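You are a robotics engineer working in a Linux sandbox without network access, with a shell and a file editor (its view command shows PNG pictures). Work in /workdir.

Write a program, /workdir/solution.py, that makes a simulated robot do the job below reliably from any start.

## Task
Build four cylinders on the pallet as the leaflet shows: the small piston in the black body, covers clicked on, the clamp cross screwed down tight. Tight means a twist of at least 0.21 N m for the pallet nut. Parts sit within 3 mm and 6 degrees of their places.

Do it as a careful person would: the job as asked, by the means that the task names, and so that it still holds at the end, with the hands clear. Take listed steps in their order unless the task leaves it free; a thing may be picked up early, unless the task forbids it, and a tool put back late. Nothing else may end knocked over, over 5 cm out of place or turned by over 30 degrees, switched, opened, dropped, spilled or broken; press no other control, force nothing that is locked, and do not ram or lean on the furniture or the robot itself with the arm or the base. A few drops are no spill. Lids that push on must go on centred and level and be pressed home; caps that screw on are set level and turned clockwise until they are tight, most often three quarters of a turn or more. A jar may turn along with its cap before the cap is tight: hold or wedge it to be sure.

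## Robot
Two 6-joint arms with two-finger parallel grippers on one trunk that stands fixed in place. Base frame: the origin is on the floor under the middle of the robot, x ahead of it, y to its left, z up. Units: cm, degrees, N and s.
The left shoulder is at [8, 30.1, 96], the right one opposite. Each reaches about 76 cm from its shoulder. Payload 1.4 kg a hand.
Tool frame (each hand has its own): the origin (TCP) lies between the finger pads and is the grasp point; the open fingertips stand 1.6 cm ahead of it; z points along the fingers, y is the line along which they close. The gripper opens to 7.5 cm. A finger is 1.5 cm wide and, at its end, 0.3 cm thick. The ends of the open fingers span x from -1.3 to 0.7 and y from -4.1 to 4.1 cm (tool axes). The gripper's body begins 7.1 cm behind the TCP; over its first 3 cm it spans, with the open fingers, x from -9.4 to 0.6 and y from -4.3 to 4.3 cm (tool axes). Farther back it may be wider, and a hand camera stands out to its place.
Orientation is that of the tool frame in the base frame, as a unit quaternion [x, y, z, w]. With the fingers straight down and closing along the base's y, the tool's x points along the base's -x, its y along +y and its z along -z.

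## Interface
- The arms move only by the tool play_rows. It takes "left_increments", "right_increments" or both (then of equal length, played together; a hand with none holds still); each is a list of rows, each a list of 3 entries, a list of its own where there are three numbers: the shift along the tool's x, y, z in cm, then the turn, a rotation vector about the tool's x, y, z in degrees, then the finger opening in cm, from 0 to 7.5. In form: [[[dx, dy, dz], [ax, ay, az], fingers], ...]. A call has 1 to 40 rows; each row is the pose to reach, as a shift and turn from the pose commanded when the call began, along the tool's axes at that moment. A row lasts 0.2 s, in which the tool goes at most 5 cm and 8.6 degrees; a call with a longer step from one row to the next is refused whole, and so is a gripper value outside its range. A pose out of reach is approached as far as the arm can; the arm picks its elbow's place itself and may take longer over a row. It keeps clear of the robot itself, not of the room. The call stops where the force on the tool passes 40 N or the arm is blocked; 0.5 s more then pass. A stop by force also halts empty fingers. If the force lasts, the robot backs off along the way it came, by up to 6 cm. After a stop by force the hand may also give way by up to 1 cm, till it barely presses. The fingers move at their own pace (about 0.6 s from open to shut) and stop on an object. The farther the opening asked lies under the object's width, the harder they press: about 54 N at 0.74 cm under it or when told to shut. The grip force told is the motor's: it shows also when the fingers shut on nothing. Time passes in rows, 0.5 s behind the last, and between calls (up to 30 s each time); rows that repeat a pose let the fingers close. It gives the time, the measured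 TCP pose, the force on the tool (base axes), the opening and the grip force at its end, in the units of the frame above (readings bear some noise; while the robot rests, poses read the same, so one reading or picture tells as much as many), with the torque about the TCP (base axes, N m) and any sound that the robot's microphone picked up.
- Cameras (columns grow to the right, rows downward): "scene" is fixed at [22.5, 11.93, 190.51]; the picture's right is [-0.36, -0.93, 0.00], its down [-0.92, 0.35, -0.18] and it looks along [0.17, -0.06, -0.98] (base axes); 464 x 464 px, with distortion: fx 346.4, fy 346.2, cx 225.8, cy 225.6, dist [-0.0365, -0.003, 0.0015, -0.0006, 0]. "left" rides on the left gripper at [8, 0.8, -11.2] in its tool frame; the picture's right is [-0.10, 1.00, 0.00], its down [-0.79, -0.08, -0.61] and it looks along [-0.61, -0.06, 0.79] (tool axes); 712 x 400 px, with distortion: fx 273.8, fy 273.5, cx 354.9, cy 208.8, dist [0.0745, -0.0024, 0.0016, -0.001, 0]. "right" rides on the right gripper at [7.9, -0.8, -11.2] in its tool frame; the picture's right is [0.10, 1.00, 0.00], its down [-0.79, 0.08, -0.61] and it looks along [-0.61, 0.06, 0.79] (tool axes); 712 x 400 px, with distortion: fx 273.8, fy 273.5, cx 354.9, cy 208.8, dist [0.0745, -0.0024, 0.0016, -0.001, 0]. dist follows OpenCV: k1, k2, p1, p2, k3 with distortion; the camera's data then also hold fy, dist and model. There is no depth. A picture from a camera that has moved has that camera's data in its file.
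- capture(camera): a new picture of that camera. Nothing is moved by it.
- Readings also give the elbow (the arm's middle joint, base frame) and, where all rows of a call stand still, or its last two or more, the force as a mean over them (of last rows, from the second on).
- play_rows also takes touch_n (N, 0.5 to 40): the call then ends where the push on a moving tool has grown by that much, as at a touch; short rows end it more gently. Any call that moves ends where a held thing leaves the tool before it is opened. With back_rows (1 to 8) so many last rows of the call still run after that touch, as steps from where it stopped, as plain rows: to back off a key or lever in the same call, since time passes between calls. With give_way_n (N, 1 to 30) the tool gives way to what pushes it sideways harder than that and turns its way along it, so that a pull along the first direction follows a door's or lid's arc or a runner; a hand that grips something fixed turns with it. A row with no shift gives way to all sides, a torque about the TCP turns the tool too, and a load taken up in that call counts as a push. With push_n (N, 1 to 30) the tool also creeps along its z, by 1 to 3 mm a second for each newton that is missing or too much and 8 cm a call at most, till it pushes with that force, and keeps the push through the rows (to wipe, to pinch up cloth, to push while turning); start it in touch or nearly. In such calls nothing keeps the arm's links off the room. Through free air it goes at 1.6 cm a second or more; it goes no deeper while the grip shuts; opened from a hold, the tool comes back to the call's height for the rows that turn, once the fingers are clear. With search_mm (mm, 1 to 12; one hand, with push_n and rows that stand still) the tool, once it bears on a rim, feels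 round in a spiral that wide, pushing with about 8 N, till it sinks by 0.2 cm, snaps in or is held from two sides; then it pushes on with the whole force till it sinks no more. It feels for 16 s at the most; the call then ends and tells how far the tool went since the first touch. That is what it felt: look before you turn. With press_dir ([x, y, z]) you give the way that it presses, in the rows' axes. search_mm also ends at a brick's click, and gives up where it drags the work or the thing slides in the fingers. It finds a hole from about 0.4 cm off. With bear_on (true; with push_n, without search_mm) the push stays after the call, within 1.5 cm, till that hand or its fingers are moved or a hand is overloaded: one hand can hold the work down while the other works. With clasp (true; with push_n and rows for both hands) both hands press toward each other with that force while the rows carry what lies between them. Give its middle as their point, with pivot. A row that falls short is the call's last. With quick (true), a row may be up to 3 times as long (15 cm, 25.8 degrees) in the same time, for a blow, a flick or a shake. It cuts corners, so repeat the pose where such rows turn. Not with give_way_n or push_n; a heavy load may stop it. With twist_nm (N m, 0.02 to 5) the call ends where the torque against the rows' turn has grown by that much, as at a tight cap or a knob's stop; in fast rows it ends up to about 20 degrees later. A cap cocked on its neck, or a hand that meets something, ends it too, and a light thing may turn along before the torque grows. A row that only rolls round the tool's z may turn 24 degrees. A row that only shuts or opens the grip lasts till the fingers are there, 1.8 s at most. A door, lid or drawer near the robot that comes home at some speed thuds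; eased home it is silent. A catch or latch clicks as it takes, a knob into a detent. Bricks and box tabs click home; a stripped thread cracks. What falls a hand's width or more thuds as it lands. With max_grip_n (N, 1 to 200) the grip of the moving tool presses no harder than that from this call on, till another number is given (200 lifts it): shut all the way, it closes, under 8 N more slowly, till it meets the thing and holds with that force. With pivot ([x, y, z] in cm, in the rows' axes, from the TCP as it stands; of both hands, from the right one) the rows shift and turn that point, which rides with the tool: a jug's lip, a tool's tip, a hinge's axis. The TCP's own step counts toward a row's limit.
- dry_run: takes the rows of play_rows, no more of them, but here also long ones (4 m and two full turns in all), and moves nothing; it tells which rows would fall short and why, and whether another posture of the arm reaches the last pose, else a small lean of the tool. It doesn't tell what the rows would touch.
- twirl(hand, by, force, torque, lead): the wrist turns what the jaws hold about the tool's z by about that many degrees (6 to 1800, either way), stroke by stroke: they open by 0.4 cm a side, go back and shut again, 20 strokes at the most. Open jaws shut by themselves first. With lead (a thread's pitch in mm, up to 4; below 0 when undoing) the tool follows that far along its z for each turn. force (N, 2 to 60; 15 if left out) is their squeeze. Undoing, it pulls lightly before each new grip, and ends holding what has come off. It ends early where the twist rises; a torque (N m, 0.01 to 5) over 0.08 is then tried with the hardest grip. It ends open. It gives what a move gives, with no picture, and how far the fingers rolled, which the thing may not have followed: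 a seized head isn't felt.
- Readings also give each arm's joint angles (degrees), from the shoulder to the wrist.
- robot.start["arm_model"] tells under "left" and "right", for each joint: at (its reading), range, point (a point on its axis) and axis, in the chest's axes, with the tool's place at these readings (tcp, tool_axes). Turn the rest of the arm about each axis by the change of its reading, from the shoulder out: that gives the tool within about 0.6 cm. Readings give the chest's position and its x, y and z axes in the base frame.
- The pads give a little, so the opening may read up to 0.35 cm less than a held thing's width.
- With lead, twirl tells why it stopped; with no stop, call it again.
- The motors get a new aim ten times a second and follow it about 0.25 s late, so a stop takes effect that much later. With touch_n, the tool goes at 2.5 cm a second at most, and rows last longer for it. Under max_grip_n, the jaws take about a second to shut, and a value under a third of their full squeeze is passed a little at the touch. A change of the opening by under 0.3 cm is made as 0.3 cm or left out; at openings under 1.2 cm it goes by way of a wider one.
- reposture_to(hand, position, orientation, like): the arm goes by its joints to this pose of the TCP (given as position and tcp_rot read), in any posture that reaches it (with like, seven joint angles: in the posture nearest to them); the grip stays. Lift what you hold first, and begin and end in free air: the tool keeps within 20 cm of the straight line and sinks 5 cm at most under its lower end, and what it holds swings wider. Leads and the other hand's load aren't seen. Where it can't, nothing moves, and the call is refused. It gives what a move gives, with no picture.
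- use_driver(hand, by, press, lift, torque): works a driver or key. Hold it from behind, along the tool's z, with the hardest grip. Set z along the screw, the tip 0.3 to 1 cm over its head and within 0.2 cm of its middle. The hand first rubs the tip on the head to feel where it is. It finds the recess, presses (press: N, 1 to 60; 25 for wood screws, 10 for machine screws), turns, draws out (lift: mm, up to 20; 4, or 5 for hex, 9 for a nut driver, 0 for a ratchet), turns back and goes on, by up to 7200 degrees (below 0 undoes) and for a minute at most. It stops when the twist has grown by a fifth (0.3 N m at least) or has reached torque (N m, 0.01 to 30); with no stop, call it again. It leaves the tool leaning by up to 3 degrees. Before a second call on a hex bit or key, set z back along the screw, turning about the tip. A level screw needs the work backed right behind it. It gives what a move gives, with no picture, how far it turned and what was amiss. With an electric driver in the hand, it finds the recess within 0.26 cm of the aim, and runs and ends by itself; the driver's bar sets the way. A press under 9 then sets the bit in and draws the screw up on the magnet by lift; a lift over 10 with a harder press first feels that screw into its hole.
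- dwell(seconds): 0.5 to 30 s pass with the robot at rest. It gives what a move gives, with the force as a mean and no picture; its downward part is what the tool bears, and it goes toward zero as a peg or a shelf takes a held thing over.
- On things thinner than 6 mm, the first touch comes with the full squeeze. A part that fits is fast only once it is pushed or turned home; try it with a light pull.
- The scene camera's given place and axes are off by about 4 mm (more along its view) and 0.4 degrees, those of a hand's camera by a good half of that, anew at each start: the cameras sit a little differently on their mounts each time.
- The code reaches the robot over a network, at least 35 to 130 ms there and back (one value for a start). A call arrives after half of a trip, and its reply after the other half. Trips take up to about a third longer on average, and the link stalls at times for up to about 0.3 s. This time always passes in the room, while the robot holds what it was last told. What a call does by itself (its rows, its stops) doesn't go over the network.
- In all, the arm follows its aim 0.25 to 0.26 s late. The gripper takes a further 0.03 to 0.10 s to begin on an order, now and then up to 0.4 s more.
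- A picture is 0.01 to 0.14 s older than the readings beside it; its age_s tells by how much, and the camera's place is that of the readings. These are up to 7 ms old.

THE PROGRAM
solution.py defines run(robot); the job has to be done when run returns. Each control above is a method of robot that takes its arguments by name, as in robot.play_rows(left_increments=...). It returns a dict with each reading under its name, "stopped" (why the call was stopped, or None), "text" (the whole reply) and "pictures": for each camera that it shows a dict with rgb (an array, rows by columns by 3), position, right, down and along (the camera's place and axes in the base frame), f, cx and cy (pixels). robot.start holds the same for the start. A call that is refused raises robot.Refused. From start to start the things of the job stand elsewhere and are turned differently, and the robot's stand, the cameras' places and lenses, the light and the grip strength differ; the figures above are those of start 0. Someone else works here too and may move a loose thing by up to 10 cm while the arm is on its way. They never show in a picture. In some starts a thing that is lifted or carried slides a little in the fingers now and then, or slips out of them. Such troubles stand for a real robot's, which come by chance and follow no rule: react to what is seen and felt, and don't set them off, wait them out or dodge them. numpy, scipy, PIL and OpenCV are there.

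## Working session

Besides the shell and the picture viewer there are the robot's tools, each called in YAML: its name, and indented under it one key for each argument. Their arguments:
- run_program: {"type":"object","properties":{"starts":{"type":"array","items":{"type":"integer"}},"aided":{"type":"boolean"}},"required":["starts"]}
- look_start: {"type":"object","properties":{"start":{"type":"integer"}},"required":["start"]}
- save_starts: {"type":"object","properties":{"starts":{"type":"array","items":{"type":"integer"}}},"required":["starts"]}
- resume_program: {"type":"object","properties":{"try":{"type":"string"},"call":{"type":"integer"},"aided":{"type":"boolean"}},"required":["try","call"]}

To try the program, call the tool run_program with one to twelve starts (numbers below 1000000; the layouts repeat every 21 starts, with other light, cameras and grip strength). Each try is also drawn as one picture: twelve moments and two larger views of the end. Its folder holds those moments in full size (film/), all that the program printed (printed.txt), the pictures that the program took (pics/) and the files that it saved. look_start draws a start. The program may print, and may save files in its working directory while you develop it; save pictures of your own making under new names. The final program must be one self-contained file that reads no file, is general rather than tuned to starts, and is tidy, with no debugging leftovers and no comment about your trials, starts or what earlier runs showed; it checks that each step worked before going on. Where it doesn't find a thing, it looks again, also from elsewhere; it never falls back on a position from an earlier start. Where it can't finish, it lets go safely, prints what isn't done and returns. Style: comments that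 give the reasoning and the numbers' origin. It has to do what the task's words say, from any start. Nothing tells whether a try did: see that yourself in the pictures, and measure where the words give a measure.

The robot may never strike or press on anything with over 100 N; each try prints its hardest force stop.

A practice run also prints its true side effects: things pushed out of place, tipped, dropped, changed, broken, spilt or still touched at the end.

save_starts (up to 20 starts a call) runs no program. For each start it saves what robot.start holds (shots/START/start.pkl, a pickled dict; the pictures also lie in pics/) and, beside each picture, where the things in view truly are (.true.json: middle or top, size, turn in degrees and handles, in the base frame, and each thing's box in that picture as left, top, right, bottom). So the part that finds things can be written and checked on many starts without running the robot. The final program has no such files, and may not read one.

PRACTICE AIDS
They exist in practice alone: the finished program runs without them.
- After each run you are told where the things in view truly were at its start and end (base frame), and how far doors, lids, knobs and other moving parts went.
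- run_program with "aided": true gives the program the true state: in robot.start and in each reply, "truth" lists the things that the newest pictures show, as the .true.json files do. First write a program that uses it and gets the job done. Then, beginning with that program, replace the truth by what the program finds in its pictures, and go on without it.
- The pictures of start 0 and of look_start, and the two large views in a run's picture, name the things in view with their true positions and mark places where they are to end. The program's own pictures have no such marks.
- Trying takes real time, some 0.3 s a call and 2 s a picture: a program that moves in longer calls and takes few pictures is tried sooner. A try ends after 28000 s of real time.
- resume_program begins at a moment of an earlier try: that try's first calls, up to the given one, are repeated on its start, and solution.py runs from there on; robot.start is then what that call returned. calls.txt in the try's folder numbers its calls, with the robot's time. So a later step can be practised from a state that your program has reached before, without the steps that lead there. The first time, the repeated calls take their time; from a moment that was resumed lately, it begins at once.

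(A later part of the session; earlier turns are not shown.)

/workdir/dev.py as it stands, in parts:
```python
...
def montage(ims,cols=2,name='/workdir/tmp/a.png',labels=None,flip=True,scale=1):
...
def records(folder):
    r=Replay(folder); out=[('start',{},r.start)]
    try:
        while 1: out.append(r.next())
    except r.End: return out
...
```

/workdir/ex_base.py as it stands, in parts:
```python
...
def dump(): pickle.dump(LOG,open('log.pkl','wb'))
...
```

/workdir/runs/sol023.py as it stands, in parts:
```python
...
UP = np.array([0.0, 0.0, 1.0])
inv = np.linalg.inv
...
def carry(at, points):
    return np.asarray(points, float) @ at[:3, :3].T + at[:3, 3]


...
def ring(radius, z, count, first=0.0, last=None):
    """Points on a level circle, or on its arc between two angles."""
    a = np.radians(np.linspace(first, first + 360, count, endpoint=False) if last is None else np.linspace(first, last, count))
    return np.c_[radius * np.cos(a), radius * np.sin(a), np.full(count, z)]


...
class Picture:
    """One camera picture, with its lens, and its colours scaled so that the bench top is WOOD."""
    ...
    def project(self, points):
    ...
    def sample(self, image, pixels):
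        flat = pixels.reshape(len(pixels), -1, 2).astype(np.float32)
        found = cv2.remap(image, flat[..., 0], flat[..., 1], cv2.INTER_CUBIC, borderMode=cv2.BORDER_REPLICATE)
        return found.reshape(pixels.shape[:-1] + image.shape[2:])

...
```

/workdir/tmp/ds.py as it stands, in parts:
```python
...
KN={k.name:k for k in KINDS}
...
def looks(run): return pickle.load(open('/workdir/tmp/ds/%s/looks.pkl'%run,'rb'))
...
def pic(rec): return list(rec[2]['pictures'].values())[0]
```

```bash
cd /workdir; sed -n 262,290p src/s80_job.py; cat src/s40_fit.py | sed -n 1,211p
```

```text
        self.look(arm)
        return True

    def insert(self, arm, seat, yaw):
        """Lowers the part in the fingers onto its seat, turned to about that yaw."""
        eye, kind = arm.eye, seat.kind
        outward = unit((seat.at(0)[:3, 3] - root_of(arm.side)) * [1, 1, 0])

        def aim(height):
            at = seat.at(height)
            return upright(*at[:3, 3] + offset, yaw + (wrap(yaw_of(at) - yaw, kind.period) if kind.period else 0)) @ inv(eye.hold)

        # On a rim the soft arm slides outward sooner than inward, so the first aim lies a little short.
        offset = -0.05 * outward
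        self.travel(arm, arm.within_reach(aim(seat.entry + HOVER)))
        for along, across in ((-0.05, 0), (-0.05, 0), (-0.25, 0), (0.15, 0), (-0.05, 0.22), (-0.05, -0.22)):
            offset = along * outward + across * np.cross(UP, outward)
            self.line_up(arm, lambda above: aim(seat.entry + above))
            first = max(seat.entry - 0.6, seat.release)
            if self.lower(arm, aim, first, min(seat.slack, 0.3)):
                # From here on the part is guided.  Pulling it up again could lift what it sits in.
                if first > seat.release:
                    self.lower(arm, aim, seat.release, seat.slack)
                return
            arm.go(arm.within_reach(aim(seat.entry + HOVER + 0.3)), 0.8, learn=0)
        raise Trouble(f"the {kind.name} doesn't go in")

    def line_up(self, arm, aim):
        """Comes down in steps to just over the seat, each step making up for what the last one missed.  Friction holds
# ---------------------------------------------------------------- fitting solids to a picture


class Picture:
    """One camera picture, with its lens, and its colours scaled so that the bench top is WOOD."""

    def __init__(self, data, gain=None):
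        self.focal, self.middle = np.array([data["f"], data["fy"]]), np.array([data["cx"], data["cy"]])
        self.lens = np.array(data["dist"], float)
        axes = np.array([data["right"], data["down"], data["along"]], float).T
        self.read = pose(data["position"], Rotation.from_matrix(axes).as_matrix())
        self.raw = data["rgb"]
        self.height, self.width = self.raw.shape[:2]
        # The wood is by far the largest thing of its hue: red over green over blue, by moderate steps.
        r, g, b = (cv2.blur(self.raw, (3, 3))[::3, ::3].reshape(-1, 3) + 1.0).T
        wood = (r > 1.05 * g) & (r < 1.6 * g) & (g > 1.15 * b) & (g < 2.1 * b) & (r > 50)
        if wood.mean() > (0.02 if gain is None else 0.12):
            gain = COLOUR[WOOD] / [np.median(r[wood]), np.median(g[wood]), np.median(b[wood])]
        self.gain = np.ones(3, np.float32) if gain is None else np.float32(gain)
        self.expose(self.raw * self.gain)

    def expose(self, rgb):
        """A lens blurs light, not grey levels.  Only in light (about their square) does a blurred edge stay in place."""
        self.light = cv2.GaussianBlur(rgb ** 2, (0, 0), 0.6)
        self.rgb = np.sqrt(self.light)

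    def project(self, points):
        x, y = np.moveaxis(points[..., :2] / np.maximum(points[..., 2:], 1e-3), -1, 0)
        k1, k2, p1, p2, _ = self.lens
        rr = x * x + y * y
        # Far outside the picture the lens polynomial folds back, so it is held at its value for r^2 = 4.
        held = np.minimum(rr, 4.0)
        k = 1 + k1 * held + k2 * held * held
        near = rr < 4.0
        bent = np.stack([x * k + near * (2 * p1 * x * y + p2 * (rr + 2 * x * x)),
                         y * k + near * (p1 * (rr + 2 * y * y) + 2 * p2 * x * y)], -1)
        return bent * self.focal + self.middle

    def rays(self, pixels):
        pixels = np.asarray(pixels, float).reshape(-1, 2)
        rays = np.c_[(pixels - self.middle) / self.focal, np.ones(len(pixels))]
        for _ in range(5):
            rays[:, :2] += 0.85 * (pixels - self.project(rays)) / self.focal
        return rays

    def inside(self, pixels, margin=2):
        return ((pixels >= margin) & (pixels <= [self.width - 1 - margin, self.height - 1 - margin])).all(-1)

    def sample(self, image, pixels):
        flat = pixels.reshape(len(pixels), -1, 2).astype(np.float32)
        found = cv2.remap(image, flat[..., 0], flat[..., 1], cv2.INTER_CUBIC, borderMode=cv2.BORDER_REPLICATE)
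        return found.reshape(pixels.shape[:-1] + image.shape[2:])

    def pull(self, points, normals):
        """How many pixels points move along their normals in the picture, per cm along the camera's axes."""
        here = self.project(points)
        return np.stack([((self.project(points + 1e-3 * e) - here) * normals).sum(1) for e in np.eye(3)], 1) * 1e3


def drift(before, after):
    """By how many pixels the scene has moved between two pictures.  The fingers and their load move with the camera."""
    a, b = [cv2.GaussianBlur(cv2.cvtColor(data["rgb"], cv2.COLOR_RGB2GRAY), (0, 0), 1.0) for data in (before, after)]
    corners = cv2.goodFeaturesToTrack(a, 40, 0.05, 15, blockSize=11)
    if corners is None:
        return 0.0
    return float(np.percentile(norm(cv2.calcOpticalFlowPyrLK(a, b, corners, None)[0] - corners, axis=-1), 75))


def pixel_slopes(points, pull, frame):
    """The same for shifts and turns (degrees) of the points along and about the axes of frame."""
    return np.c_[pull @ frame[:3, :3], np.radians(np.cross(points - frame[:3, 3], pull) @ frame[:3, :3])]


def peaks(strength, steps):
    """Local maxima along each row, placed between the samples by a parabola: (places, heights), 0 high elsewhere."""
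    before, at, after = strength[:, :-2], strength[:, 1:-1], strength[:, 2:]
    peak = (at >= before) & (at > after) & (before > 0) & (after > 0)
    return steps[1:-1] + (steps[1] - steps[0]) / 2 * (after - before) / np.maximum(2 * at - before - after, 1e-6) * peak, at * peak


class Edges:
    """The edges that the first `count` of things should show in a picture; poses are in the camera's frame."""

    def __init__(self, picture, things, count, gap=3.0, outline_only=False):
        self.picture = picture
        columns = []
        for i, (shape, at) in enumerate(things[:count]):
            points, along, number = shape.edges(-at[:3, 3] @ at[:3, :3], gap / picture.focal[0])
            columns.append((points, carry(at, points), along @ at[:3, :3].T, number, np.full(len(points), i)))
        own, points, along, number, owner = [np.concatenate(column) for column in zip(*columns)]
        pixels = picture.project(points)
        way = picture.project(points + 0.01 * along) - pixels
        normal = unit(np.c_[-way[:, 1], way[:, 0]])
        index = np.flatnonzero(picture.inside(pixels, 3) & (points[:, 2] > 2))
        depth = cast(things, points[index] / points[index, 2:])[0]
        index = index[depth > points[index, 2] - 0.03]
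        # What lies just to either side tells whether there is an edge at all, and between which colours.  A crease
        # within one colour is weak, and of use only where no change of colour lies within two pixels.
        sides = picture.rays(np.concatenate([pixels[index] + k * normal[index] for k in (-0.25, 0.25, -2, 2)]))
        depth, stuff, facing, which = [np.array(np.split(column, 4)) for column in cast(things, sides)]
        change = stuff[0] != stuff[1]
        crease = ((facing[2] * facing[3]).sum(1) < 0.5) | (abs(depth[0] - depth[1]) > 0.8)
        crease &= ((facing[0] * facing[1]).sum(1) < 0.85) | (abs(depth[0] - depth[1]) > 0.8)
        keep = change | (crease & (stuff[2:] == stuff[0]).all(0) & (not outline_only))
        keep &= ~((stuff == FINGER) & (depth < points[index, 2] + 1.0)).any(0)
        stuff = stuff[:2]
        index, self.stuff, self.change = index[keep], stuff[:, keep], change[keep]
        self.own, self.points, self.number, self.owner = own[index], points[index], number[index], owner[index]
        self.pixels, self.normal = pixels[index], normal[index]
        step = COLOUR[self.stuff[1]] - COLOUR[self.stuff[0]]
        # Close under a part the white pallet lies in such deep shadow that it is the darker of the two.
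        shaded = np.diff(COLOUR[self.stuff] * np.where(self.stuff == WHITE, 0.33, 1)[..., None], axis=0)[0]
        self.ways = unit(np.stack([step, np.where(norm(shaded, axis=1, keepdims=True) > 60, shaded, step)], 1))
        # Bare metal mirrors its surroundings, and like colours differ by shading only: such edges have no known sign.
        metal = np.isin(self.stuff, METALS).any(0)
        self.signed = (norm(step, axis=1) > np.where(metal, 110, 35)) & (self.stuff != VOID).all(0)
        self.weight = np.where(self.signed, 1.0, np.where(self.change, 0.6, 0.3))

    def strength(self, slope):
        """How well colour slopes (edge, place, colour) agree with each edge."""
        size = norm(slope, axis=-1)
        along = (slope @ self.ways.transpose(0, 2, 1)).max(-1)
        return np.where(self.signed[:, None], size * np.clip(along / (size + 1e-6) / 0.7, 0, 1), size)

    def best_shift(self, reach):
        """The shift in the picture, up to reach pixels, that lays most of the edges on edges of the right kind."""
        step = 1 if reach <= 8 else 2
        rgb = cv2.GaussianBlur(self.picture.rgb, (0, 0), 0.6 * step)
        slopes = [cv2.Sobel(rgb, -1, dx, 1 - dx, scale=1 / 8) for dx in (1, 0)]
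        span = np.arange(-(reach // step), reach // step + 1) * step
        shifts = np.stack(np.meshgrid(span, span), -1).reshape(-1, 2)
        shifts = shifts[norm(shifts, axis=1) <= reach]
        some = self.pick(np.flatnonzero(self.change)[::max(1, self.change.sum() // 250)])
        u, v = np.moveaxis(np.rint(some.pixels).astype(int)[:, None] + shifts, -1, 0)
        u, v = u.clip(0, self.picture.width - 1), v.clip(0, self.picture.height - 1)
        across = slopes[0][v, u] * some.normal[:, :1, None] + slopes[1][v, u] * some.normal[:, 1:, None]
        along = slopes[1][v, u] * some.normal[:, :1, None] - slopes[0][v, u] * some.normal[:, 1:, None]
        s = np.maximum(some.strength(across) - 0.7 * norm(along, axis=-1), 0)
        score = some.weight @ (s / (s + 8.0)) * (1 - 0.15 * (norm(shifts, axis=1) / reach) ** 2)
        return shifts[score.argmax()].astype(float)

    def pick(self, index):
        out = copy.copy(self)
        for name, value in vars(self).items():
            if name != "picture":
                setattr(out, name, value[:, index] if name == "stuff" else value[index])
        return out

    def candidates(self, reach, shift):
        """Along each edge's normal: places (pixels from the edge) where the colour changes fastest, and how fast,
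        in grey levels per pixel."""
        steps = np.arange(-reach - 1, reach + 1.01, 0.5)
        along = self.normal[:, ::-1] * [1, -1]
        line = (self.pixels + shift)[:, None] + steps[:, None] * self.normal[:, None]
        light = sum(self.picture.sample(self.picture.light, line + k * along[:, None]) for k in (-1.2, 0, 1.2)).clip(1) / 3
        slope = (light[:, 2:] - light[:, :-2]) / (2 * np.sqrt(light.mean(1, keepdims=True)))
        place, strength = peaks(self.strength(slope) * self.picture.inside(line[:, 1:-1], 1), steps[1:-1])
        return place + (self.normal @ shift)[:, None], strength


class Fit:
    """Moves things (in the camera's frame) till their edges lie on the picture's.

    The unknowns are steps of six numbers: one of the whole room against the camera, then one of each thing in its
    own frame; `doubt` is their covariance.  `room` moves with the things and `hand` with the camera; these two only
    hide things or give them a background.
    """

    def __init__(self, picture, things, doubt, room=(), hand=(), reaches=(4, 2), search=0):
        count = len(things)
        prior = inv(doubt)
        self.state, self.doubt = np.zeros(len(prior)), doubt
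        self.poses, motion = [at for _, at in things], np.eye(4)
        self.shares, self.counts, self.edges = np.zeros(count), np.zeros(count), None
        for stage, reach in enumerate(reaches):
            scene = [(shape, at) for (shape, _), at in zip(things, self.poses)]
            scene += [(shape, motion @ at) for shape, at in room] + list(hand)
            edges = Edges(picture, scene, count, gap=4.0 if reach > 4 else 3.0, outline_only=reach > 4)
            if edges.change.sum() < 6:
                return
            shift = edges.best_shift(search) if search and stage == 0 else np.zeros(2)
            place, strength = edges.candidates(reach, shift)
            # Grain makes slopes of 2 or 3 grey levels; of two edges near each other the stronger is liked better.
            firm, liking = strength ** 2 / (strength ** 2 + 5.0 ** 2), strength / (strength + 15.0)
            rows, offset = np.arange(len(place)), edges.normal @ shift
            points, here = edges.points, np.zeros(len(place))
            for width in np.geomspace(0.7 * reach, max(0.5, 0.2 * reach), 5):
                j = (liking * np.exp(-0.5 * ((place - offset[:, None]) / (1.5 * width)) ** 2)).argmax(1)
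                aim = place[rows, j]
                weight = edges.weight * firm[rows, j] / (1 + ((aim - offset) / width) ** 2) ** 2
                pull = picture.pull(points, edges.normal)
                slopes = np.zeros((len(points), len(prior)))
                slopes[:, :6] = pixel_slopes(points, pull, motion)
                for i, at in enumerate(self.poses):
                    own = edges.owner == i
                    slopes[own, 6 + 6 * i:12 + 6 * i] = pixel_slopes(points[own], pull[own], at)
                information = slopes.T @ (slopes * weight[:, None]) + prior
                self.state += np.linalg.solve(information, slopes.T @ (weight * (aim - here)) - prior @ self.state)
                motion = step_pose(self.state[:6])
                self.poses = [motion @ at @ step_pose(self.state[6 + 6 * i:12 + 6 * i]) for i, (_, at) in enumerate(things)]
                stack = np.array(self.poses)[edges.owner]
                points = np.einsum("kij,kj->ki", stack[:, :3, :3], edges.own) + stack[:, :3, 3]
                offset = here = ((picture.project(points) - edges.pixels) * edges.normal).sum(1)
        self.edges, self.doubt = edges, inv(information)
        # An edge counts as found where a clear change of colour lies within a pixel of it.
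        self.found = (abs(aim - here) < 1.0) & (strength[rows, j] > 4.0)
        worth = edges.weight * np.where(edges.change, 1.0, 0.5)
        self.counts = np.bincount(edges.owner, worth, count)
        self.shares = np.bincount(edges.owner, worth * self.found, count) / np.maximum(self.counts, 1e-6)
```

```bash
cd /workdir; cat dev_tail.py build.sh tmp/hl.py tmp/ds.py tmp/dump.py; sed -n 1,40p src/s20_shape.py
```

```text
# ================================================================ development harness (not part of the final program)
import pickle as _pickle, time as _time, traceback as _tb, os as _os, sys as _sys
np.set_printoptions(suppress=True, linewidth=200, precision=2)
cv2.setNumThreads(1)
class _Rec:
    def __init__(s, robot):
        s.r, s.start, s.Refused, s.n, s.t = robot, robot.start, robot.Refused, 0, 0.0
        s.f = open('rec.pkl', 'wb'); s.put('start', {}, robot.start)
    def put(s, name, kw, rep):
        out = dict(rep)
        out['pictures'] = {c: {**p, 'rgb': cv2.imencode('.png', p['rgb'], [cv2.IMWRITE_PNG_COMPRESSION, 1])[1]} for c, p in rep.get('pictures', {}).items()}
        _pickle.dump((name, kw, out), s.f); s.f.flush()
    def __getattr__(s, name):
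        def call(**kw):
            s.n += 1
            try: rep = getattr(s.r, name)(**kw)
            except s.Refused as e:
                s.put(name, kw, {'refused': str(e)}); raise
            s.t = rep.get('t', s.t); s.put(name, kw, rep); return rep
        return call
_R = [None]; _LOG = [None]
def note(*a):
    print('[%d %.0f]' % (_R[0].n, _R[0].t), *a, file=_LOG[0] or _sys.stdout, flush=True)
_play = Arm.play
def _p(self, readings, opening=None, **o):
    try: r = _play(self, readings, opening, **o); return r
    finally:
        extra = [l for l in self.text.split('\n') if not l.startswith(('left_', 'right_', 't:', 'chest', 'left joints', 'right joints'))]
        note('   ', self.name[0], len(readings), 'rows', (self.tool()[:3, 3]), 'lag', (self.aim - self.reading)[:3, 3], 'F', self.force, 'T', self.torque, 'w', self.width, o or '', extra or '')
Arm.play = _p
_learn = World.learn
def _l(self, view, scatter=None):
    before = view.camera() @ inv(view.eye.mount); _learn(self, view, scatter); after = view.camera() @ inv(view.eye.mount)
    note('    look', 'shift', (after - before)[:3, 3], turn_of(after @ inv(before)), ' '.join('%s%s:%.2f/%d' % ('*' if t is view.eye.load else '', t.kind.name.replace(' ', '')[:6], view.shares[t], view.counts[t]) for t in view.shares if t and view.counts[t] >= 3))
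    im = (255 * (view.picture.raw / 255.) ** 0.75).astype(np.uint8)
    im = cv2.resize(im, None, fx=2, fy=2, interpolation=cv2.INTER_CUBIC)
    for f in (getattr(view, 'fit', None), getattr(view, 'load_fit', None)):
      if f is not None and f.edges is not None:
        e = f.edges; st = np.array(f.poses)[e.owner]; X = np.einsum('kij,kj->ki', st[:, :3, :3], e.own) + st[:, :3, 3]
        for uv, ok in zip(view.picture.project(X), f.found):
            cv2.circle(im, tuple(np.rint(((uv + 0.5) * 2 - 0.5) * 8).astype(int).tolist()), 6, (0, 255, 0) if ok else (255, 0, 255), -1, cv2.LINE_AA, 3)
    _os.makedirs('look', exist_ok=True); cv2.imwrite('look/%04d.jpg' % _R[0].n, im[::-1, ::-1, ::-1], [cv2.IMWRITE_JPEG_QUALITY, 85])
World.learn = _l
_KN = {k.name: k for k in KINDS}
def _dump(job):
    w = job.world
    _os.makedirs('state', exist_ok=True)
    _pickle.dump(dict(things=[{**vars(t), 'kind': t.kind.name} for t in w.things], doubt=w.doubt, bare=w.bare, safe=w.safe, parked=[a in job.parked for a in job.arms],
        arms=[dict(aim=a.aim, opening=a.opening, mount=a.eye.mount, given=a.eye.given_mount, gain=a.eye.gain, values=a.errors.values, posture=a.errors.posture) for a in job.arms]),
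        open('state/%d.pkl' % _R[0].n, 'wb'))
def _restore(robot, path):
    S = _pickle.load(open(path, 'rb')); start = robot.start
    robot.start = {**robot.dwell(seconds=0.5), 'pictures': {c: robot.capture(camera=c)['pictures'][c] for c in ('left', 'right')}}
    job = Job(robot); w = job.world; w.doubt, w.bare = S['doubt'], S['bare']
    for d in S['things']:
        t = Thing(_KN[d['kind']], d['at'], d['slot']); vars(t).update({**d, 'kind': t.kind}); w.things.append(t)
    w.mark_safe(); w.safe = S.get('safe', w.safe)
    for a, d, p in zip(job.arms, S['arms'], S['parked']):
        a.aim, a.opening, a.eye.mount, a.eye.given_mount, a.eye.gain, a.errors.values, a.errors.posture = [d[k] for k in 'aim opening mount given gain values posture'.split()]
        a.eye.opening = a.width
        if p: job.parked.add(a)
    return job
_bring = Job.bring
def _b(self, seat):
    for t in self.world.all_of(seat.kind):
        if t.placed and norm((t.at - seat.at(0))[:2, 3]) < 1.5 and getattr(self, 'resumed', 0): seat.thing = t; return
    self.resumed = 0; _dump(self); return _bring(self, seat)
Job.bring = _b
def _finish(job):
    try: job.build(); print('done')
    except Trouble as t: print('not done', t); note('TROUBLE', t)
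    job.retire()
if 'RESUME' in globals():
    def run(robot):
        job = _restore(robot, RESUME); job.resumed = 1
        job.survey = lambda: None
        if 'after' in globals(): after(job)
        else: _finish(job)
_run = run
def run(robot):
    _R[0] = robot if getattr(type(robot), 'replay', 0) is True else _Rec(robot)
    _LOG[0] = open('log.txt', 'w'); t0 = _time.time()
    try: _run(_R[0])
    except Exception: note(_tb.format_exc()); print("\n".join(l[:150] for l in _tb.format_exc().split("\n") if "^^" not in l)[-500:])
    print('real %.0f cpu %.0f' % (_time.time() - t0, _time.process_time()))
#!/bin/bash
# build.sh [extra file]: the development build; "final": without the harness
cd /workdir
if [ "$1" = final ]; then cat src/s*.py | grep -v -e '^ *note(' -e '# dev$' > solution.py; else cat src/s*.py $1 dev_tail.py > solution.py; fi
python -m py_compile solution.py && wc -l solution.py
from ds import *
import time
S['note']=lambda *a: None
runs=sys.argv[1:]
for run in runs:
    try: R=dev.records('/workdir/runs/'+run)
    except FileNotFoundError: print(run,'gone'); continue
    last=-99
    for l in looks(run):
        e=l['before']['eyes'][l['eye']]
        if e['load'] is None or 'read' not in l: continue
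        sh=l['shares'].get(e['load'])
        if not sh or sh[0]>0.7: continue
        if l['n']-last<12: last=l['n']; continue
        last=l['n']
        w=world(l['before']); eye=w.eyes[l['eye']]; eye.girth=eye.load.kind.width
        v=w.open_view(eye,pic(R[l['n']]),l['read']); t0=time.time(); old=eye.taken
        w.fit_load(v)
        print(run,l['n'],eye.load.kind.name,'old %.2f/%d'%sh,'new %.2f'%v.shares[eye.load],step_of(inv(old)@eye.hold),'%.1fs'%(time.time()-t0))
import sys,pickle,copy; sys.path.insert(0,'/workdir')
import dev,numpy as np
np.set_printoptions(suppress=True,precision=2,linewidth=200)
S=dev.src(); globals().update(S)
KN={k.name:k for k in KINDS}
TN={'pallet':'cylinder pallet','red body':'cylinder body','black body':'cylinder body','silver body':'cylinder body','large piston':'large piston','small piston':'small piston','spring':'return spring','cover':'cylinder cover','clamp cross':'clamp cross','nut':'pallet nut'}
HT={'pallet':8.1,'red body':3.2,'black body':3.2,'silver body':3.2,'large piston':4.6,'small piston':4.6,'spring':1.6,'cover':1.4,'clamp cross':2.2,'nut':2.6}
def looks(run): return pickle.load(open('/workdir/tmp/ds/%s/looks.pkl'%run,'rb'))
def world(s):
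    w=World(); w.doubt=s['doubt'].copy()
    for d in s['things']:
        t=Thing(KN[d['kind']],d['at'],d['slot']); vars(t).update({**d,'kind':t.kind}); w.things.append(t)
    for side,e in zip((1,-1),s['eyes']):
        eye=w.add_eye(side,e['given_mount'])
        for k in 'mount gain opening hold taken'.split(): setattr(eye,k,e[k])
        eye.load=None if e['load'] is None else w.things[e['load']]; eye.errors.values=e['values'].copy(); eye.errors.posture=e['posture']
    return w
def truth_of(T,kind,near):
    c=[t for t in T if t['name']==TN[kind]]
    if not c: return None
    t=min(c,key=lambda t:norm(np.array(t['centre'])-near))
    return t if norm(np.array(t['centre'])-near)<3 else None
def pic(rec): return list(rec[2]['pictures'].values())[0]
# dump.py RUN sol.py : replays, stores the world before and after each look
import sys,os,pickle,copy; sys.path.insert(0,'/workdir')
import dev,numpy as np
run,sol=sys.argv[1:3]
os.makedirs('/workdir/tmp/ds/'+run,exist_ok=True); os.chdir('/workdir/tmp/ds/'+run)
src=open(sol).read().replace("cv2.imwrite('look/","0 and cv2.imwrite('look/")
S={}; exec(compile(src,sol,'exec'),S)
out=[]
def snap(w):
    ix=lambda t: w.things.index(t) if t in w.things else None
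    return copy.deepcopy(dict(things=[{**vars(t),'kind':t.kind.name} for t in w.things],doubt=w.doubt.astype(np.float64),
      eyes=[dict(mount=e.mount,given_mount=e.given_mount,gain=e.gain,opening=e.opening,hold=e.hold,taken=e.taken,load=ix(e.load),values=e.errors.values,posture=e.errors.posture) for e in w.eyes]))
ov=S['World'].open_view; ln=S['World'].learn; cur={}
def open_view(self,eye,data,rd):
    cur.clear(); cur.update(n=S['_R'][0].n,eye=self.eyes.index(eye),before=snap(self),read=rd); return ov(self,eye,data,rd)
def learn(self,view,scatter=None):
    ln(self,view,scatter); a=snap(self); del a['doubt']
    out.append({**cur,'after':a,'tool':view.camera()@np.linalg.inv(view.eye.mount),'scatter':{self.things.index(t):v for t,v in (scatter or {}).items() if t in self.things},
       'shares':{self.things.index(t):(view.shares[t],view.counts[t]) for t in view.shares if t in self.things}})
S['World'].open_view,S['World'].learn=open_view,learn
r=dev.Replay('/workdir/runs/'+run,*map(int,sys.argv[3:]))
try: S['run'](r)
except r.End: pass
pickle.dump(out,open('looks.pkl','wb')); print(run,len(out))
# ---------------------------------------------------------------- solids

(VOID, WOOD, PLATE, WHITE, RED, BLACK, SILVER, BLUE, ORANGE, YELLOW, BRASS, STEEL, HOLE, COIL, FINGER) = range(15)
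METALS = (STEEL, COIL, SILVER)
# Colours (R, G, B) as the hand cameras show them where the bench top is WOOD.
COLOUR = np.array([(90, 90, 95), (158, 128, 88), (62, 66, 74), (168, 165, 158), (135, 28, 38), (36, 35, 37),
                   (130, 128, 128), (45, 85, 150), (195, 70, 42), (175, 135, 30), (135, 90, 30), (120, 112, 108),
                   (45, 42, 40), (115, 108, 102), (42, 41, 40)], np.float32)


class Shape:
    """A solid made of turned profiles and convex blocks, in its own frame."""

    def __init__(self):
        self.lathes, self.blocks, self.lines = [], [], []

    def lathe(self, stuff, profile, at=(0.0, 0.0)):
        self.lathes.append((stuff, np.array(profile, float), np.array([at[0], at[1], 0.0])))
        return self

    def block(self, stuff, corners):
        self.blocks.append((stuff, np.unique(ConvexHull(corners).equations.round(6), axis=0)))
        return self

    def slab(self, stuff, outline, low, high):
        for z in (low, high):
            ring = np.c_[outline, np.full(len(outline), z)]
            self.lines += [(a, b) for a, b in zip(ring, np.roll(ring, 1, 0)) if norm(a - b) > 1]
        return self.block(stuff, [(x, y, z) for x, y in outline for z in (low, high)])

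    def edges(self, eye, gap):
        """Points along all rims and outlines as seen from eye, gap radians apart: place, direction, edge number."""
        found, lines = [], [(a, b, 1000 + i) for i, (a, b) in enumerate(self.lines)]
        for i, (_, profile, at) in enumerate(self.lathes):
            d = eye - at
            step = gap * norm(d - UP * profile[:, 1].mean())
            for j, (r, z) in enumerate(profile):
                if r > 0 and (j == 0 or (r, z) != tuple(profile[0])):
                    n = int(np.clip(2 * np.pi * r / step, 8, 90))
                    a = (np.arange(n) + 0.5) * 2 * np.pi / n
```

```bash
cd /workdir; cat tmp/t2.py; ls runs | tr '\n' ' '; ls tmp/ds | tr '\n' ' '; df -h . | tail -1; cat tmp/ed.py; cat tmp/crop.py
```

```text
import glob,re,numpy as np
for f in sorted(glob.glob('/workdir/runs/02[0-9]_*/log.txt')+glob.glob('/workdir/runs/019_*/log.txt')):
    kind=None; prev=None
    for l in open(f):
        m=re.search(r'taken (.*) width',l)
        if m: kind=m.group(1); prev=None
        m=re.match(r'\[(\d+) .*hold share (\S+) surprise (\S+) loose \[(.*)\] used \[(.*)\]',l)
        if m:
            u=np.array(m.group(5).split(),float)
            if np.linalg.norm(u[:3])>0.2 or np.linalg.norm(u[3:5])>2.5: print(f.split('/')[3][:3]+'_'+f.split('/')[3][9:],m.group(1),kind,'prev',prev,'now',m.group(2),'sur',m.group(3),u.round(1).tolist())
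            prev=m.group(2)
002_start11 004_start17 005_start17 006_start0 006_start3 006_start5 006_start9 007_start1 007_start2 007_start4 007_start6 008_start1 008_start17 008_start2 008_start8 009_start17 010_start17 011_start17 012_start0 012_start1 012_start2 012_start3 012_start4 012_start6 012_start7 012_start8 013_start1 013_start2 013_start3 013_start6 014_start1 014_start10 014_start11 014_start12 014_start13 014_start14 014_start15 014_start2 014_start6 014_start7 014_start8 014_start9 015_start5 016_start26 016_start28 016_start30 016_start31 016_start34 016_start35 016_start36 016_start37 016_start38 016_start39 016_start40 016_start41 017_start13 017_start28 017_start31 017_start34 018_start1 018_start31 019_start31 019_start42 019_start43 019_start44 019_start45 019_start46 020_start47 020_start48 020_start49 020_start50 020_start51 020_start52 020_start53 020_start54 020_start55 020_start56 020_start57 020_start58 021_start51 022_start59 022_start60 022_start61 022_start62 022_start63 022_start64 022_start65 022_start66 022_start67 023_start68 023_start69 023_start70 023_start71 023_start72 023_start73 023_start74 023_start75 023_start76 023_start77 023_start78 023_start79 sol012.py sol014.py sol016.py sol017.py sol019.py sol020.py sol021.py sol022.py sol023.py 012_start0 012_start1 012_start2 012_start3 012_start4 012_start6 012_start7 012_start8 014_start1 014_start10 014_start11 014_start12 014_start13 014_start15 014_start2 014_start6 014_start8 014_start9 017_start13 017_start28 017_start31 017_start34 019_start31 019_start42 019_start43 019_start44 019_start45 019_start46 022_start61 022_start62 022_start63 022_start64 022_start65 022_start66 022_start67 023_start68 023_start73 023_start74 /dev/vda        252G   15G   67G  19% /
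def sub(f,a,b,n=1):
    f='/workdir/src/'+f if f[0]=='s' else '/workdir/'+f
    s=open(f).read(); assert a in s,(f,a); open(f,'w').write(s.replace(a,b,n))
def span(f,a,b,new):
    f='/workdir/src/'+f if f[0]=='s' else '/workdir/'+f
    s=open(f).read(); i=s.index(a); j=s.index(b,i) if b else len(s); open(f,'w').write(s[:i]+new+s[j:])
# crop.py run:n:x:y:z[:half] ... raw pictures round a place (true base frame approx., by the logged tool pose)
import sys,re; sys.path.insert(0,'/workdir')
import dev,cv2,numpy as np
ims=[];lab=[]
for a in sys.argv[1:]:
    run,n,*c=a.split(':'); im=cv2.imread(f'/workdir/runs/{run}/look/{int(n):04d}.jpg')[:,:,::-1]
    if c: y0,y1,x0,x1=map(int,c); im=im[y0:y1,x0:x1]
    ims.append(cv2.resize(im,None,fx=470/im.shape[1],fy=470/im.shape[1],interpolation=cv2.INTER_AREA)); lab.append(run[-2:]+':'+n)
dev.montage(ims,3,labels=lab,flip=False)
```

```bash
cd /workdir; python tmp/t2.py | cut -c1-150
```

```text
019_43 97 pallet prev 0.87/764 now 0.88/764 sur 11.2 [0.0, 0.0, -0.3, 1.2, -0.6, 1.6]
019_43 417 black body prev 0.89/84 now 0.95/77 sur 8.4 [-0.1, -0.0, -0.7, -0.7, 0.6, -0.2]
019_43 671 small piston prev 0.98/61 now 0.93/71 sur 0.5 [0.0, -0.0, -0.9, -0.1, -0.7, 0.0]
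019_43 860 spring prev None now 0.51/10 sur 2.1 [-0.0, -0.0, -0.7, -0.4, 0.1, 0.0]
019_43 865 spring prev 0.51/18 now 0.62/24 sur 0.9 [0.0, -0.0, -0.8, -0.0, -0.0, 0.0]
019_43 893 spring prev None now 0.63/23 sur 0.6 [0.0, 0.0, -0.9, 0.1, -0.3, -0.0]
019_43 896 spring prev 0.63/23 now 0.62/29 sur 0.3 [0.0, -0.0, -0.9, 0.0, -0.4, 0.0]
019_43 1095 cover prev None now 0.96/62 sur 272.9 [0.0, 0.1, -0.4, 15.3, 1.8, 0.6]
019_46 233 large piston prev 0.69/66 now 0.66/68 sur 16.4 [-0.1, -0.2, 0.3, -1.4, 0.5, -0.0]
020_48 411 spring prev None now 0.87/8 sur 0.8 [-0.0, -0.0, -1.2, 0.4, -0.5, 0.0]
020_48 586 clamp cross prev None now 0.89/344 sur 18.7 [0.0, -0.1, 0.3, 0.1, -0.0, 0.1]
020_49 179 silver body prev 0.93/58 now 0.77/59 sur 23.7 [0.3, 0.1, -0.4, 0.4, -1.0, 0.0]
020_51 340 spring prev None now 1.00/9 sur 0.9 [-0.0, -0.0, -0.8, 0.3, -0.4, -0.0]
020_53 109 pallet prev 0.92/816 now 0.93/820 sur 7.8 [0.0, 0.0, -0.6, 0.6, 0.1, -1.8]
020_53 478 spring prev 0.65/14 now 0.75/16 sur 0.1 [-0.0, 0.0, -0.5, -0.0, -0.1, 0.0]
020_54 372 spring prev None now 0.77/9 sur 0.4 [-0.0, -0.0, -1.3, 0.4, -0.6, 0.0]
020_56 357 spring prev 0.95/13 now 0.73/15 sur 0.2 [0.0, 0.0, -0.4, 0.4, -0.6, 0.0]
020_56 361 spring prev 0.73/15 now 0.68/18 sur 0.9 [-0.0, -0.0, -0.4, -0.3, 0.5, -0.0]
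020_58 231 small piston prev 0.86/66 now 0.87/69 sur 13.4 [-0.0, -0.2, -0.7, -2.1, 0.4, 0.0]
020_58 363 spring prev None now 0.88/11 sur 1.3 [-0.0, -0.0, -0.8, -1.2, 0.9, -0.0]
022_59 350 spring prev None now 0.82/9 sur 0.4 [0.0, 0.0, -1.3, 1.2, 0.2, -0.0]
022_60 66 pallet prev 0.94/704 now 0.90/718 sur 5.5 [-0.0, -0.0, -0.3, -0.2, -0.1, -0.2]
022_60 177 silver body prev 0.96/56 now 0.86/52 sur 18.0 [-0.3, -0.0, 0.0, -0.1, 2.9, -0.1]
022_61 830 clamp cross prev 0.82/358 now 0.94/347 sur 15.4 [-0.0, -0.0, -0.2, -0.4, -0.0, -0.1]
022_61 833 clamp cross prev 0.94/347 now 0.92/351 sur 15.7 [0.0, -0.0, -0.2, -0.4, -0.0, -0.1]
022_62 252 large piston prev 0.71/78 now 0.66/76 sur 12.9 [-0.1, -0.2, 0.1, -1.0, 0.6, 0.0]
022_63 315 small piston prev 0.93/56 now 0.99/59 sur 25.9 [-0.0, -0.0, -0.4, -0.9, 0.9, -0.0]
022_65 130 black body prev 0.95/92 now 0.69/91 sur 14.7 [-0.0, -0.1, -0.7, -0.5, 0.2, -0.0]
022_65 497 spring prev None now 0.93/9 sur 1.2 [-0.0, 0.0, -0.3, -0.0, 0.3, -0.0]
022_66 62 pallet prev 0.91/736 now 0.92/735 sur 17.8 [0.1, 0.0, -0.3, 0.2, -0.4, 2.7]
022_67 298 large piston prev 0.96/78 now 0.86/59 sur 17.7 [-0.0, 0.0, 0.4, 0.1, 0.2, -0.0]
022_67 344 spring prev None now 1.00/7 sur 0.2 [-0.0, -0.0, -0.4, -0.2, 0.2, 0.0]
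022_67 398 spring prev None now 0.87/9 sur 2.3 [0.0, 0.0, -0.3, 0.6, -0.9, 0.0]
023_69 349 large piston prev 0.62/68 now 0.68/65 sur 21.1 [-0.1, -0.1, 0.3, -0.7, 1.2, -0.0]
023_70 318 spring prev None now 0.91/7 sur 0.2 [-0.0, -0.0, -0.5, 0.1, -0.1, -0.0]
023_70 330 spring prev 0.67/16 now 0.60/22 sur 0.9 [-0.0, -0.0, -0.8, -0.2, 0.2, 0.0]
023_71 372 spring prev None now 0.71/12 sur 1.7 [-0.0, -0.0, -1.0, -0.6, 1.3, -0.0]
023_72 269 large piston prev 0.71/68 now 0.76/70 sur 30.5 [-0.1, -0.4, 0.0, -5.6, 1.6, 0.0]
023_73 193 small piston prev 0.82/61 now 0.90/58 sur 9.7 [-0.1, -0.1, 0.1, -0.7, 0.8, -0.0]
023_73 196 small piston prev 0.90/58 now 0.91/54 sur 12.6 [-0.1, -0.1, 0.1, -0.8, 0.9, 0.0]
023_73 237 large piston prev 0.70/66 now 0.69/68 sur 32.2 [-0.5, -0.2, 0.0, -2.6, 5.8, 0.0]
023_73 578 large piston prev 0.71/71 now 0.66/49 sur 1.6 [0.0, -0.0, -1.3, 0.1, 0.2, 0.0]
023_75 349 spring prev None now 0.83/8 sur 0.2 [-0.0, -0.0, -1.4, 0.4, -0.6, -0.0]
023_76 65 pallet prev 0.96/739 now 0.95/743 sur 5.3 [0.0, -0.0, -0.6, -0.2, -0.1, -0.5]
023_76 396 spring prev None now 0.86/9 sur 0.3 [-0.0, -0.0, -1.0, -0.0, 0.0, 0.0]
023_76 401 spring prev 0.86/9 now 0.47/26 sur 0.7 [0.0, 0.0, -0.6, 0.2, -0.4, -0.0]
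023_78 199 large piston prev None now 0.97/76 sur 18.2 [-0.2, -0.0, 0.2, -0.1, 0.4, 0.0]
023_78 304 spring prev None now 0.94/9 sur 0.1 [-0.0, -0.0, -1.4, -0.2, 0.2, -0.0]
```

```bash
cd /workdir/tmp; cat > seal.py <<'E'
from ds import *
import cv2
ims=[]
for run,ns in (('023_start73',(228,231,234,237)),('023_start74',None)):
    R=dev.records('/workdir/runs/'+run); k=0
    for l in looks(run):
        e=l['before']['eyes'][l['eye']]
        if e['load'] is None: continue
        name=l['before']['things'][e['load']]['kind']
        if 'piston' not in name: continue
        if run[-2:]=='73' and l['n']>240: break
        if run[-2:]=='73' and name[0]=='s' and k>1: continue
        k+=1
        if run[-2:]=='74' and k%4!=1: continue
        p=Picture(pic(R[l['n']])); c=p.project(carry(inv(e['mount'])@e['hold'],UP*0.5)); x,y=c.astype(int)
        im=p.raw[max(y-35,0):y+35,x-35:x+35][::-1,::-1]
        im=(255*(im/255.)**0.7).astype(np.uint8)
        ims.append(cv2.resize(im,(350,350),interpolation=cv2.INTER_CUBIC))
print(len(ims))
dev.montage(ims[:12],4,flip=False)
E
python seal.py
```

```text
10
```

View /workdir/tmp/a.png

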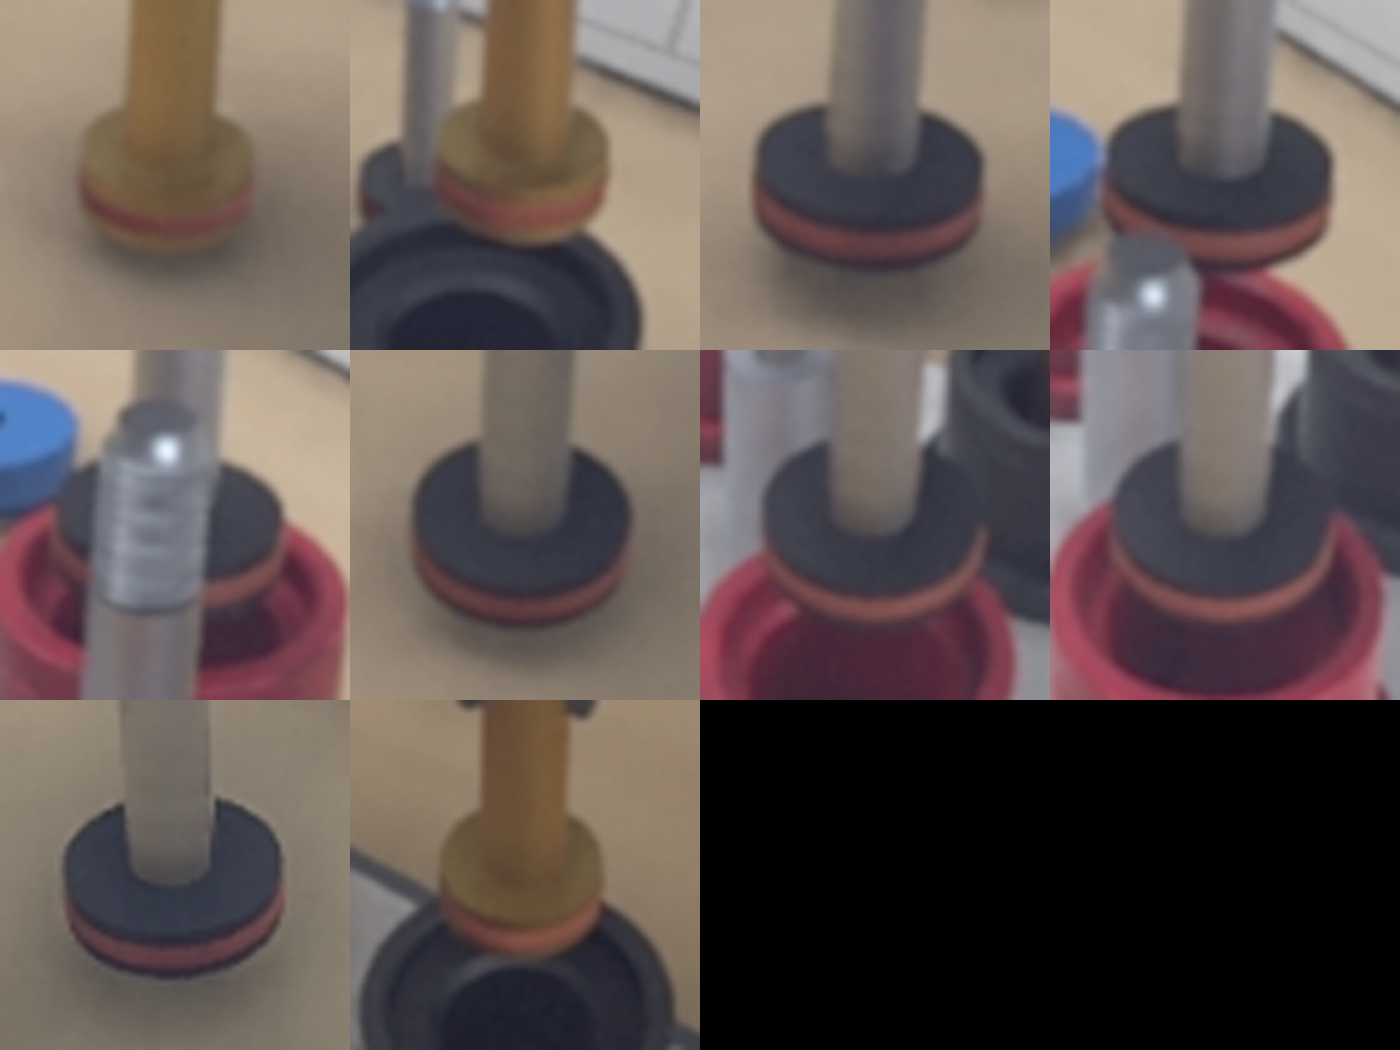

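```bash
cd /workdir/tmp; sed -n 40,123p ../src/s20_shape.py; (for r in 023_start69 023_start72 023_start78 023_start75; do python dump.py $r /workdir/runs/sol023.py 400 2>&1 | tail -1; done) 
```

```text
                    a = (np.arange(n) + 0.5) * 2 * np.pi / n
                    c, s = np.cos(a), np.sin(a)
                    found.append((np.c_[r * c, r * s, 0 * a + z] + at, np.c_[-s, c, 0 * a], np.full(n, 40 * i + j)))
            for j, ((r, z0), (r1, z1)) in enumerate(zip(profile[:-1], profile[1:])):
                if 0 < r == r1 < norm(d[:2]) and z1 - z0 > 0.25:
                    for side in (-1, 1):
                        a = np.arctan2(d[1], d[0]) + side * np.arccos(r / norm(d[:2]))
                        foot = at + (r + 0.002) * np.array([np.cos(a), np.sin(a), 0])
                        lines.append((foot + UP * z0, foot + UP * z1, 40 * i + 20 + j))
        for a, b, number in lines:
            n = int(np.clip(norm(b - a) / (gap * norm(eye - (a + b) / 2)), 1, 70))
            share = (np.arange(n)[:, None] + 1) / (n + 1)
            found.append((a + share * (b - a), np.tile(unit(b - a), (n, 1)), np.full(n, number)))
        return [np.concatenate(column) for column in zip(*found)]

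    def hit(self, eye, rays):
        """First hit of each ray: its distance (in ray lengths), the stuff and the surface's normal."""
        best = np.full(len(rays), np.inf)
        stuffs, normals = np.zeros(len(rays), int), np.zeros((len(rays), 3))

        def keep(index, t, stuff, normal):
            nearer = t < best[index]
            index = index[nearer]
            best[index], stuffs[index], normals[index] = t[nearer], stuff, normal[nearer]

        square = (rays ** 2).sum(1)
        with np.errstate(all="ignore"):
            for stuff, profile, at in self.lathes:
                o = eye - at
                low, high = profile[:, 1].min(), profile[:, 1].max()
                c = o - UP * (low + high) / 2
                index = np.flatnonzero(c @ c - (rays @ c) ** 2 / square
                                       < profile[:, 0].max() ** 2 + (high - low) ** 2 / 4 + 1e-3)
                if not len(index):
                    continue
                d = rays[index]
                (r0, z0), (r1, z1) = profile[:-1].T, profile[1:].T
                flat = z0 == z1
                slope = np.where(flat, 0, (r1 - r0) / (z1 - z0))
                a, b, dz = r0 + slope * (o[2] - z0), slope * d[:, 2:], d[:, 2:]
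                dd, od = (d[:, :2] ** 2).sum(1)[:, None], (d[:, :2] @ o[:2])[:, None]
                qa, qb = dd - b * b, od - a * b
                root = np.sqrt(qb * qb - qa * (o[:2] @ o[:2] - a * a))
                t = np.full(root.shape, np.inf)
                for sign in (-1, 1):
                    s = (-qb + sign * root) / qa
                    z = o[2] + s * dz
                    t = np.where((s > 0) & (s < t) & ((z - z0) * (z - z1) <= 0), s, t)
                s = (z0 - o[2]) / dz
                rr = o[:2] @ o[:2] + 2 * s * od + s * s * dd
                t = np.where(flat, np.where((s > 0) & ((rr - r0 * r0) * (rr - r1 * r1) <= 0), s, np.inf), t)
                j = t.argmin(1)
                t = t[np.arange(len(t)), j]
                out = unit(o[:2] + d[:, :2] * np.where(np.isfinite(t), t, 0)[:, None])
                keep(index, t, stuff, unit(np.c_[out * (z1 - z0)[j, None], (r0 - r1)[j]]))
            for stuff, planes in self.blocks:
                along = rays @ planes[:, :3].T
                t = -(planes[:, :3] @ eye + planes[:, 3]) / along
                entry = np.where(along < 0, t, -np.inf)
                j = entry.argmax(1)
                enter = entry.max(1)
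                index = np.flatnonzero((enter > 0) & (enter <= np.where(along >= 0, t, np.inf).min(1)))
                keep(index, enter[index], stuff, planes[j[index], :3])
        return best, stuffs, normals


def cast(things, rays):
    """First hit of camera rays on things, each a (shape, pose in the camera's frame): depth, stuff, normal, which."""
    depth, stuff = np.full(len(rays), 1e4), np.zeros(len(rays), int)
    normal, which = np.zeros((len(rays), 3)), np.full(len(rays), -1)
    for i, (shape, at) in enumerate(things):
        axes = at[:3, :3]
        t, s, n = shape.hit(-at[:3, 3] @ axes, rays @ axes)
        nearer = t < depth
        depth[nearer], stuff[nearer], normal[nearer], which[nearer] = t[nearer], s[nearer], n[nearer] @ axes.T, i
    return depth, stuff, normal, which


def rounded(half_x, half_y, radius):
    return np.array([(sx * (half_x - radius) + radius * np.cos(a), sy * (half_y - radius) + radius * np.sin(a))
                     for k, (sx, sy) in enumerate(((1, 1), (-1, 1), (-1, -1), (1, -1)))
                     for a in np.radians(90 * k + np.array([0, 45, 90]))])


023_start69 97
023_start72 102
023_start78 102
023_start75 101
```

```bash
cd /workdir/tmp; cat > seal2.py <<'E'
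from ds import *
import cv2,glob,os
# profile of colour down the front of the head, from the fitted pose
out={'large piston':[], 'small piston':[]}; cases=[]
zs=np.arange(-0.3,1.0,0.04)
for d in sorted(glob.glob('ds/0*')):
    run=os.path.basename(d)
    if run<'017': continue
    try: R=dev.records('/workdir/runs/'+run); L=looks(run)
    except Exception as e: print(run,'gone'); continue
    for l in L:
        e=l['before']['eyes'][l['eye']]
        if e['load'] is None or 'read' not in l: continue
        name=l['before']['things'][e['load']]['kind']
        if 'piston' not in name: continue
        cases.append((run,l,pic(R[l['n']])))
        sh=l['shares'].get(e['load'])
        if not sh or sh[0]<0.9: continue
        a=l['after']['eyes'][l['eye']]; at=inv(e['mount'])@a['hold']
        p=Picture(pic(R[l['n']]),e['gain']); cam=inv(at)[:3,3]; f=np.degrees(np.arctan2(cam[1],cam[0]))
        r=KN[name].radius
        px=np.array([p.project(carry(at,ring(r,z,7,f-25,f+25))) for z in zs])
        out[name].append(p.sample(p.rgb,px).mean(1))
pickle.dump(cases,open('piston_cases.pkl','wb')); print(len(cases))
for n,v in out.items():
    print(n,len(v)); m=np.median(v,0)
    for z,c in zip(zs,m): print('%.2f'%z,c.round(0))
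E
python seal2.py
```

```text
238
large piston 66
-0.30 [75. 63. 49.]
-0.26 [74. 62. 48.]
-0.22 [73. 61. 46.]
-0.18 [72. 59. 45.]
-0.14 [71. 58. 46.]
-0.10 [70. 57. 46.]
-0.06 [68. 56. 45.]
-0.02 [67. 54. 44.]
0.02 [62. 50. 42.]
0.06 [53. 43. 37.]
0.10 [46. 35. 32.]
0.14 [42. 29. 28.]
0.18 [45. 27. 27.]
0.22 [53. 29. 28.]
0.26 [61. 33. 31.]
0.30 [68. 35. 32.]
0.34 [72. 37. 33.]
0.38 [73. 38. 34.]
0.42 [70. 37. 34.]
0.46 [63. 34. 32.]
0.50 [53. 30. 29.]
0.54 [42. 26. 27.]
0.58 [35. 25. 27.]
0.62 [32. 26. 29.]
0.66 [32. 29. 31.]
0.70 [32. 30. 33.]
0.74 [33. 31. 34.]
0.78 [33. 31. 35.]
0.82 [33. 31. 35.]
0.86 [33. 31. 34.]
0.90 [33. 31. 34.]
0.94 [33. 31. 34.]
0.98 [33. 32. 34.]
small piston 63
-0.30 [74. 62. 47.]
-0.26 [74. 62. 47.]
-0.22 [72. 60. 46.]
-0.18 [72. 60. 46.]
-0.14 [72. 59. 45.]
-0.10 [72. 59. 44.]
-0.06 [72. 59. 43.]
-0.02 [72. 58. 42.]
0.02 [72. 57. 40.]
0.06 [73. 54. 37.]
0.10 [75. 52. 35.]
0.14 [75. 50. 33.]
0.18 [75. 45. 31.]
0.22 [73. 41. 29.]
0.26 [73. 38. 28.]
0.30 [73. 36. 27.]
0.34 [75. 37. 28.]
0.38 [77. 39. 29.]
0.42 [79. 42. 30.]
0.46 [80. 45. 31.]
0.50 [80. 48. 31.]
0.54 [80. 50. 30.]
0.58 [80. 52. 29.]
0.62 [82. 54. 29.]
0.66 [86. 59. 31.]
0.70 [89. 63. 33.]
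0.74 [90. 64. 33.]
0.78 [90. 64. 33.]
0.82 [90. 63. 32.]
0.86 [89. 63. 31.]
0.90 [88. 62. 31.]
0.94 [87. 62. 32.]
0.98 [86. 61. 31.]
```

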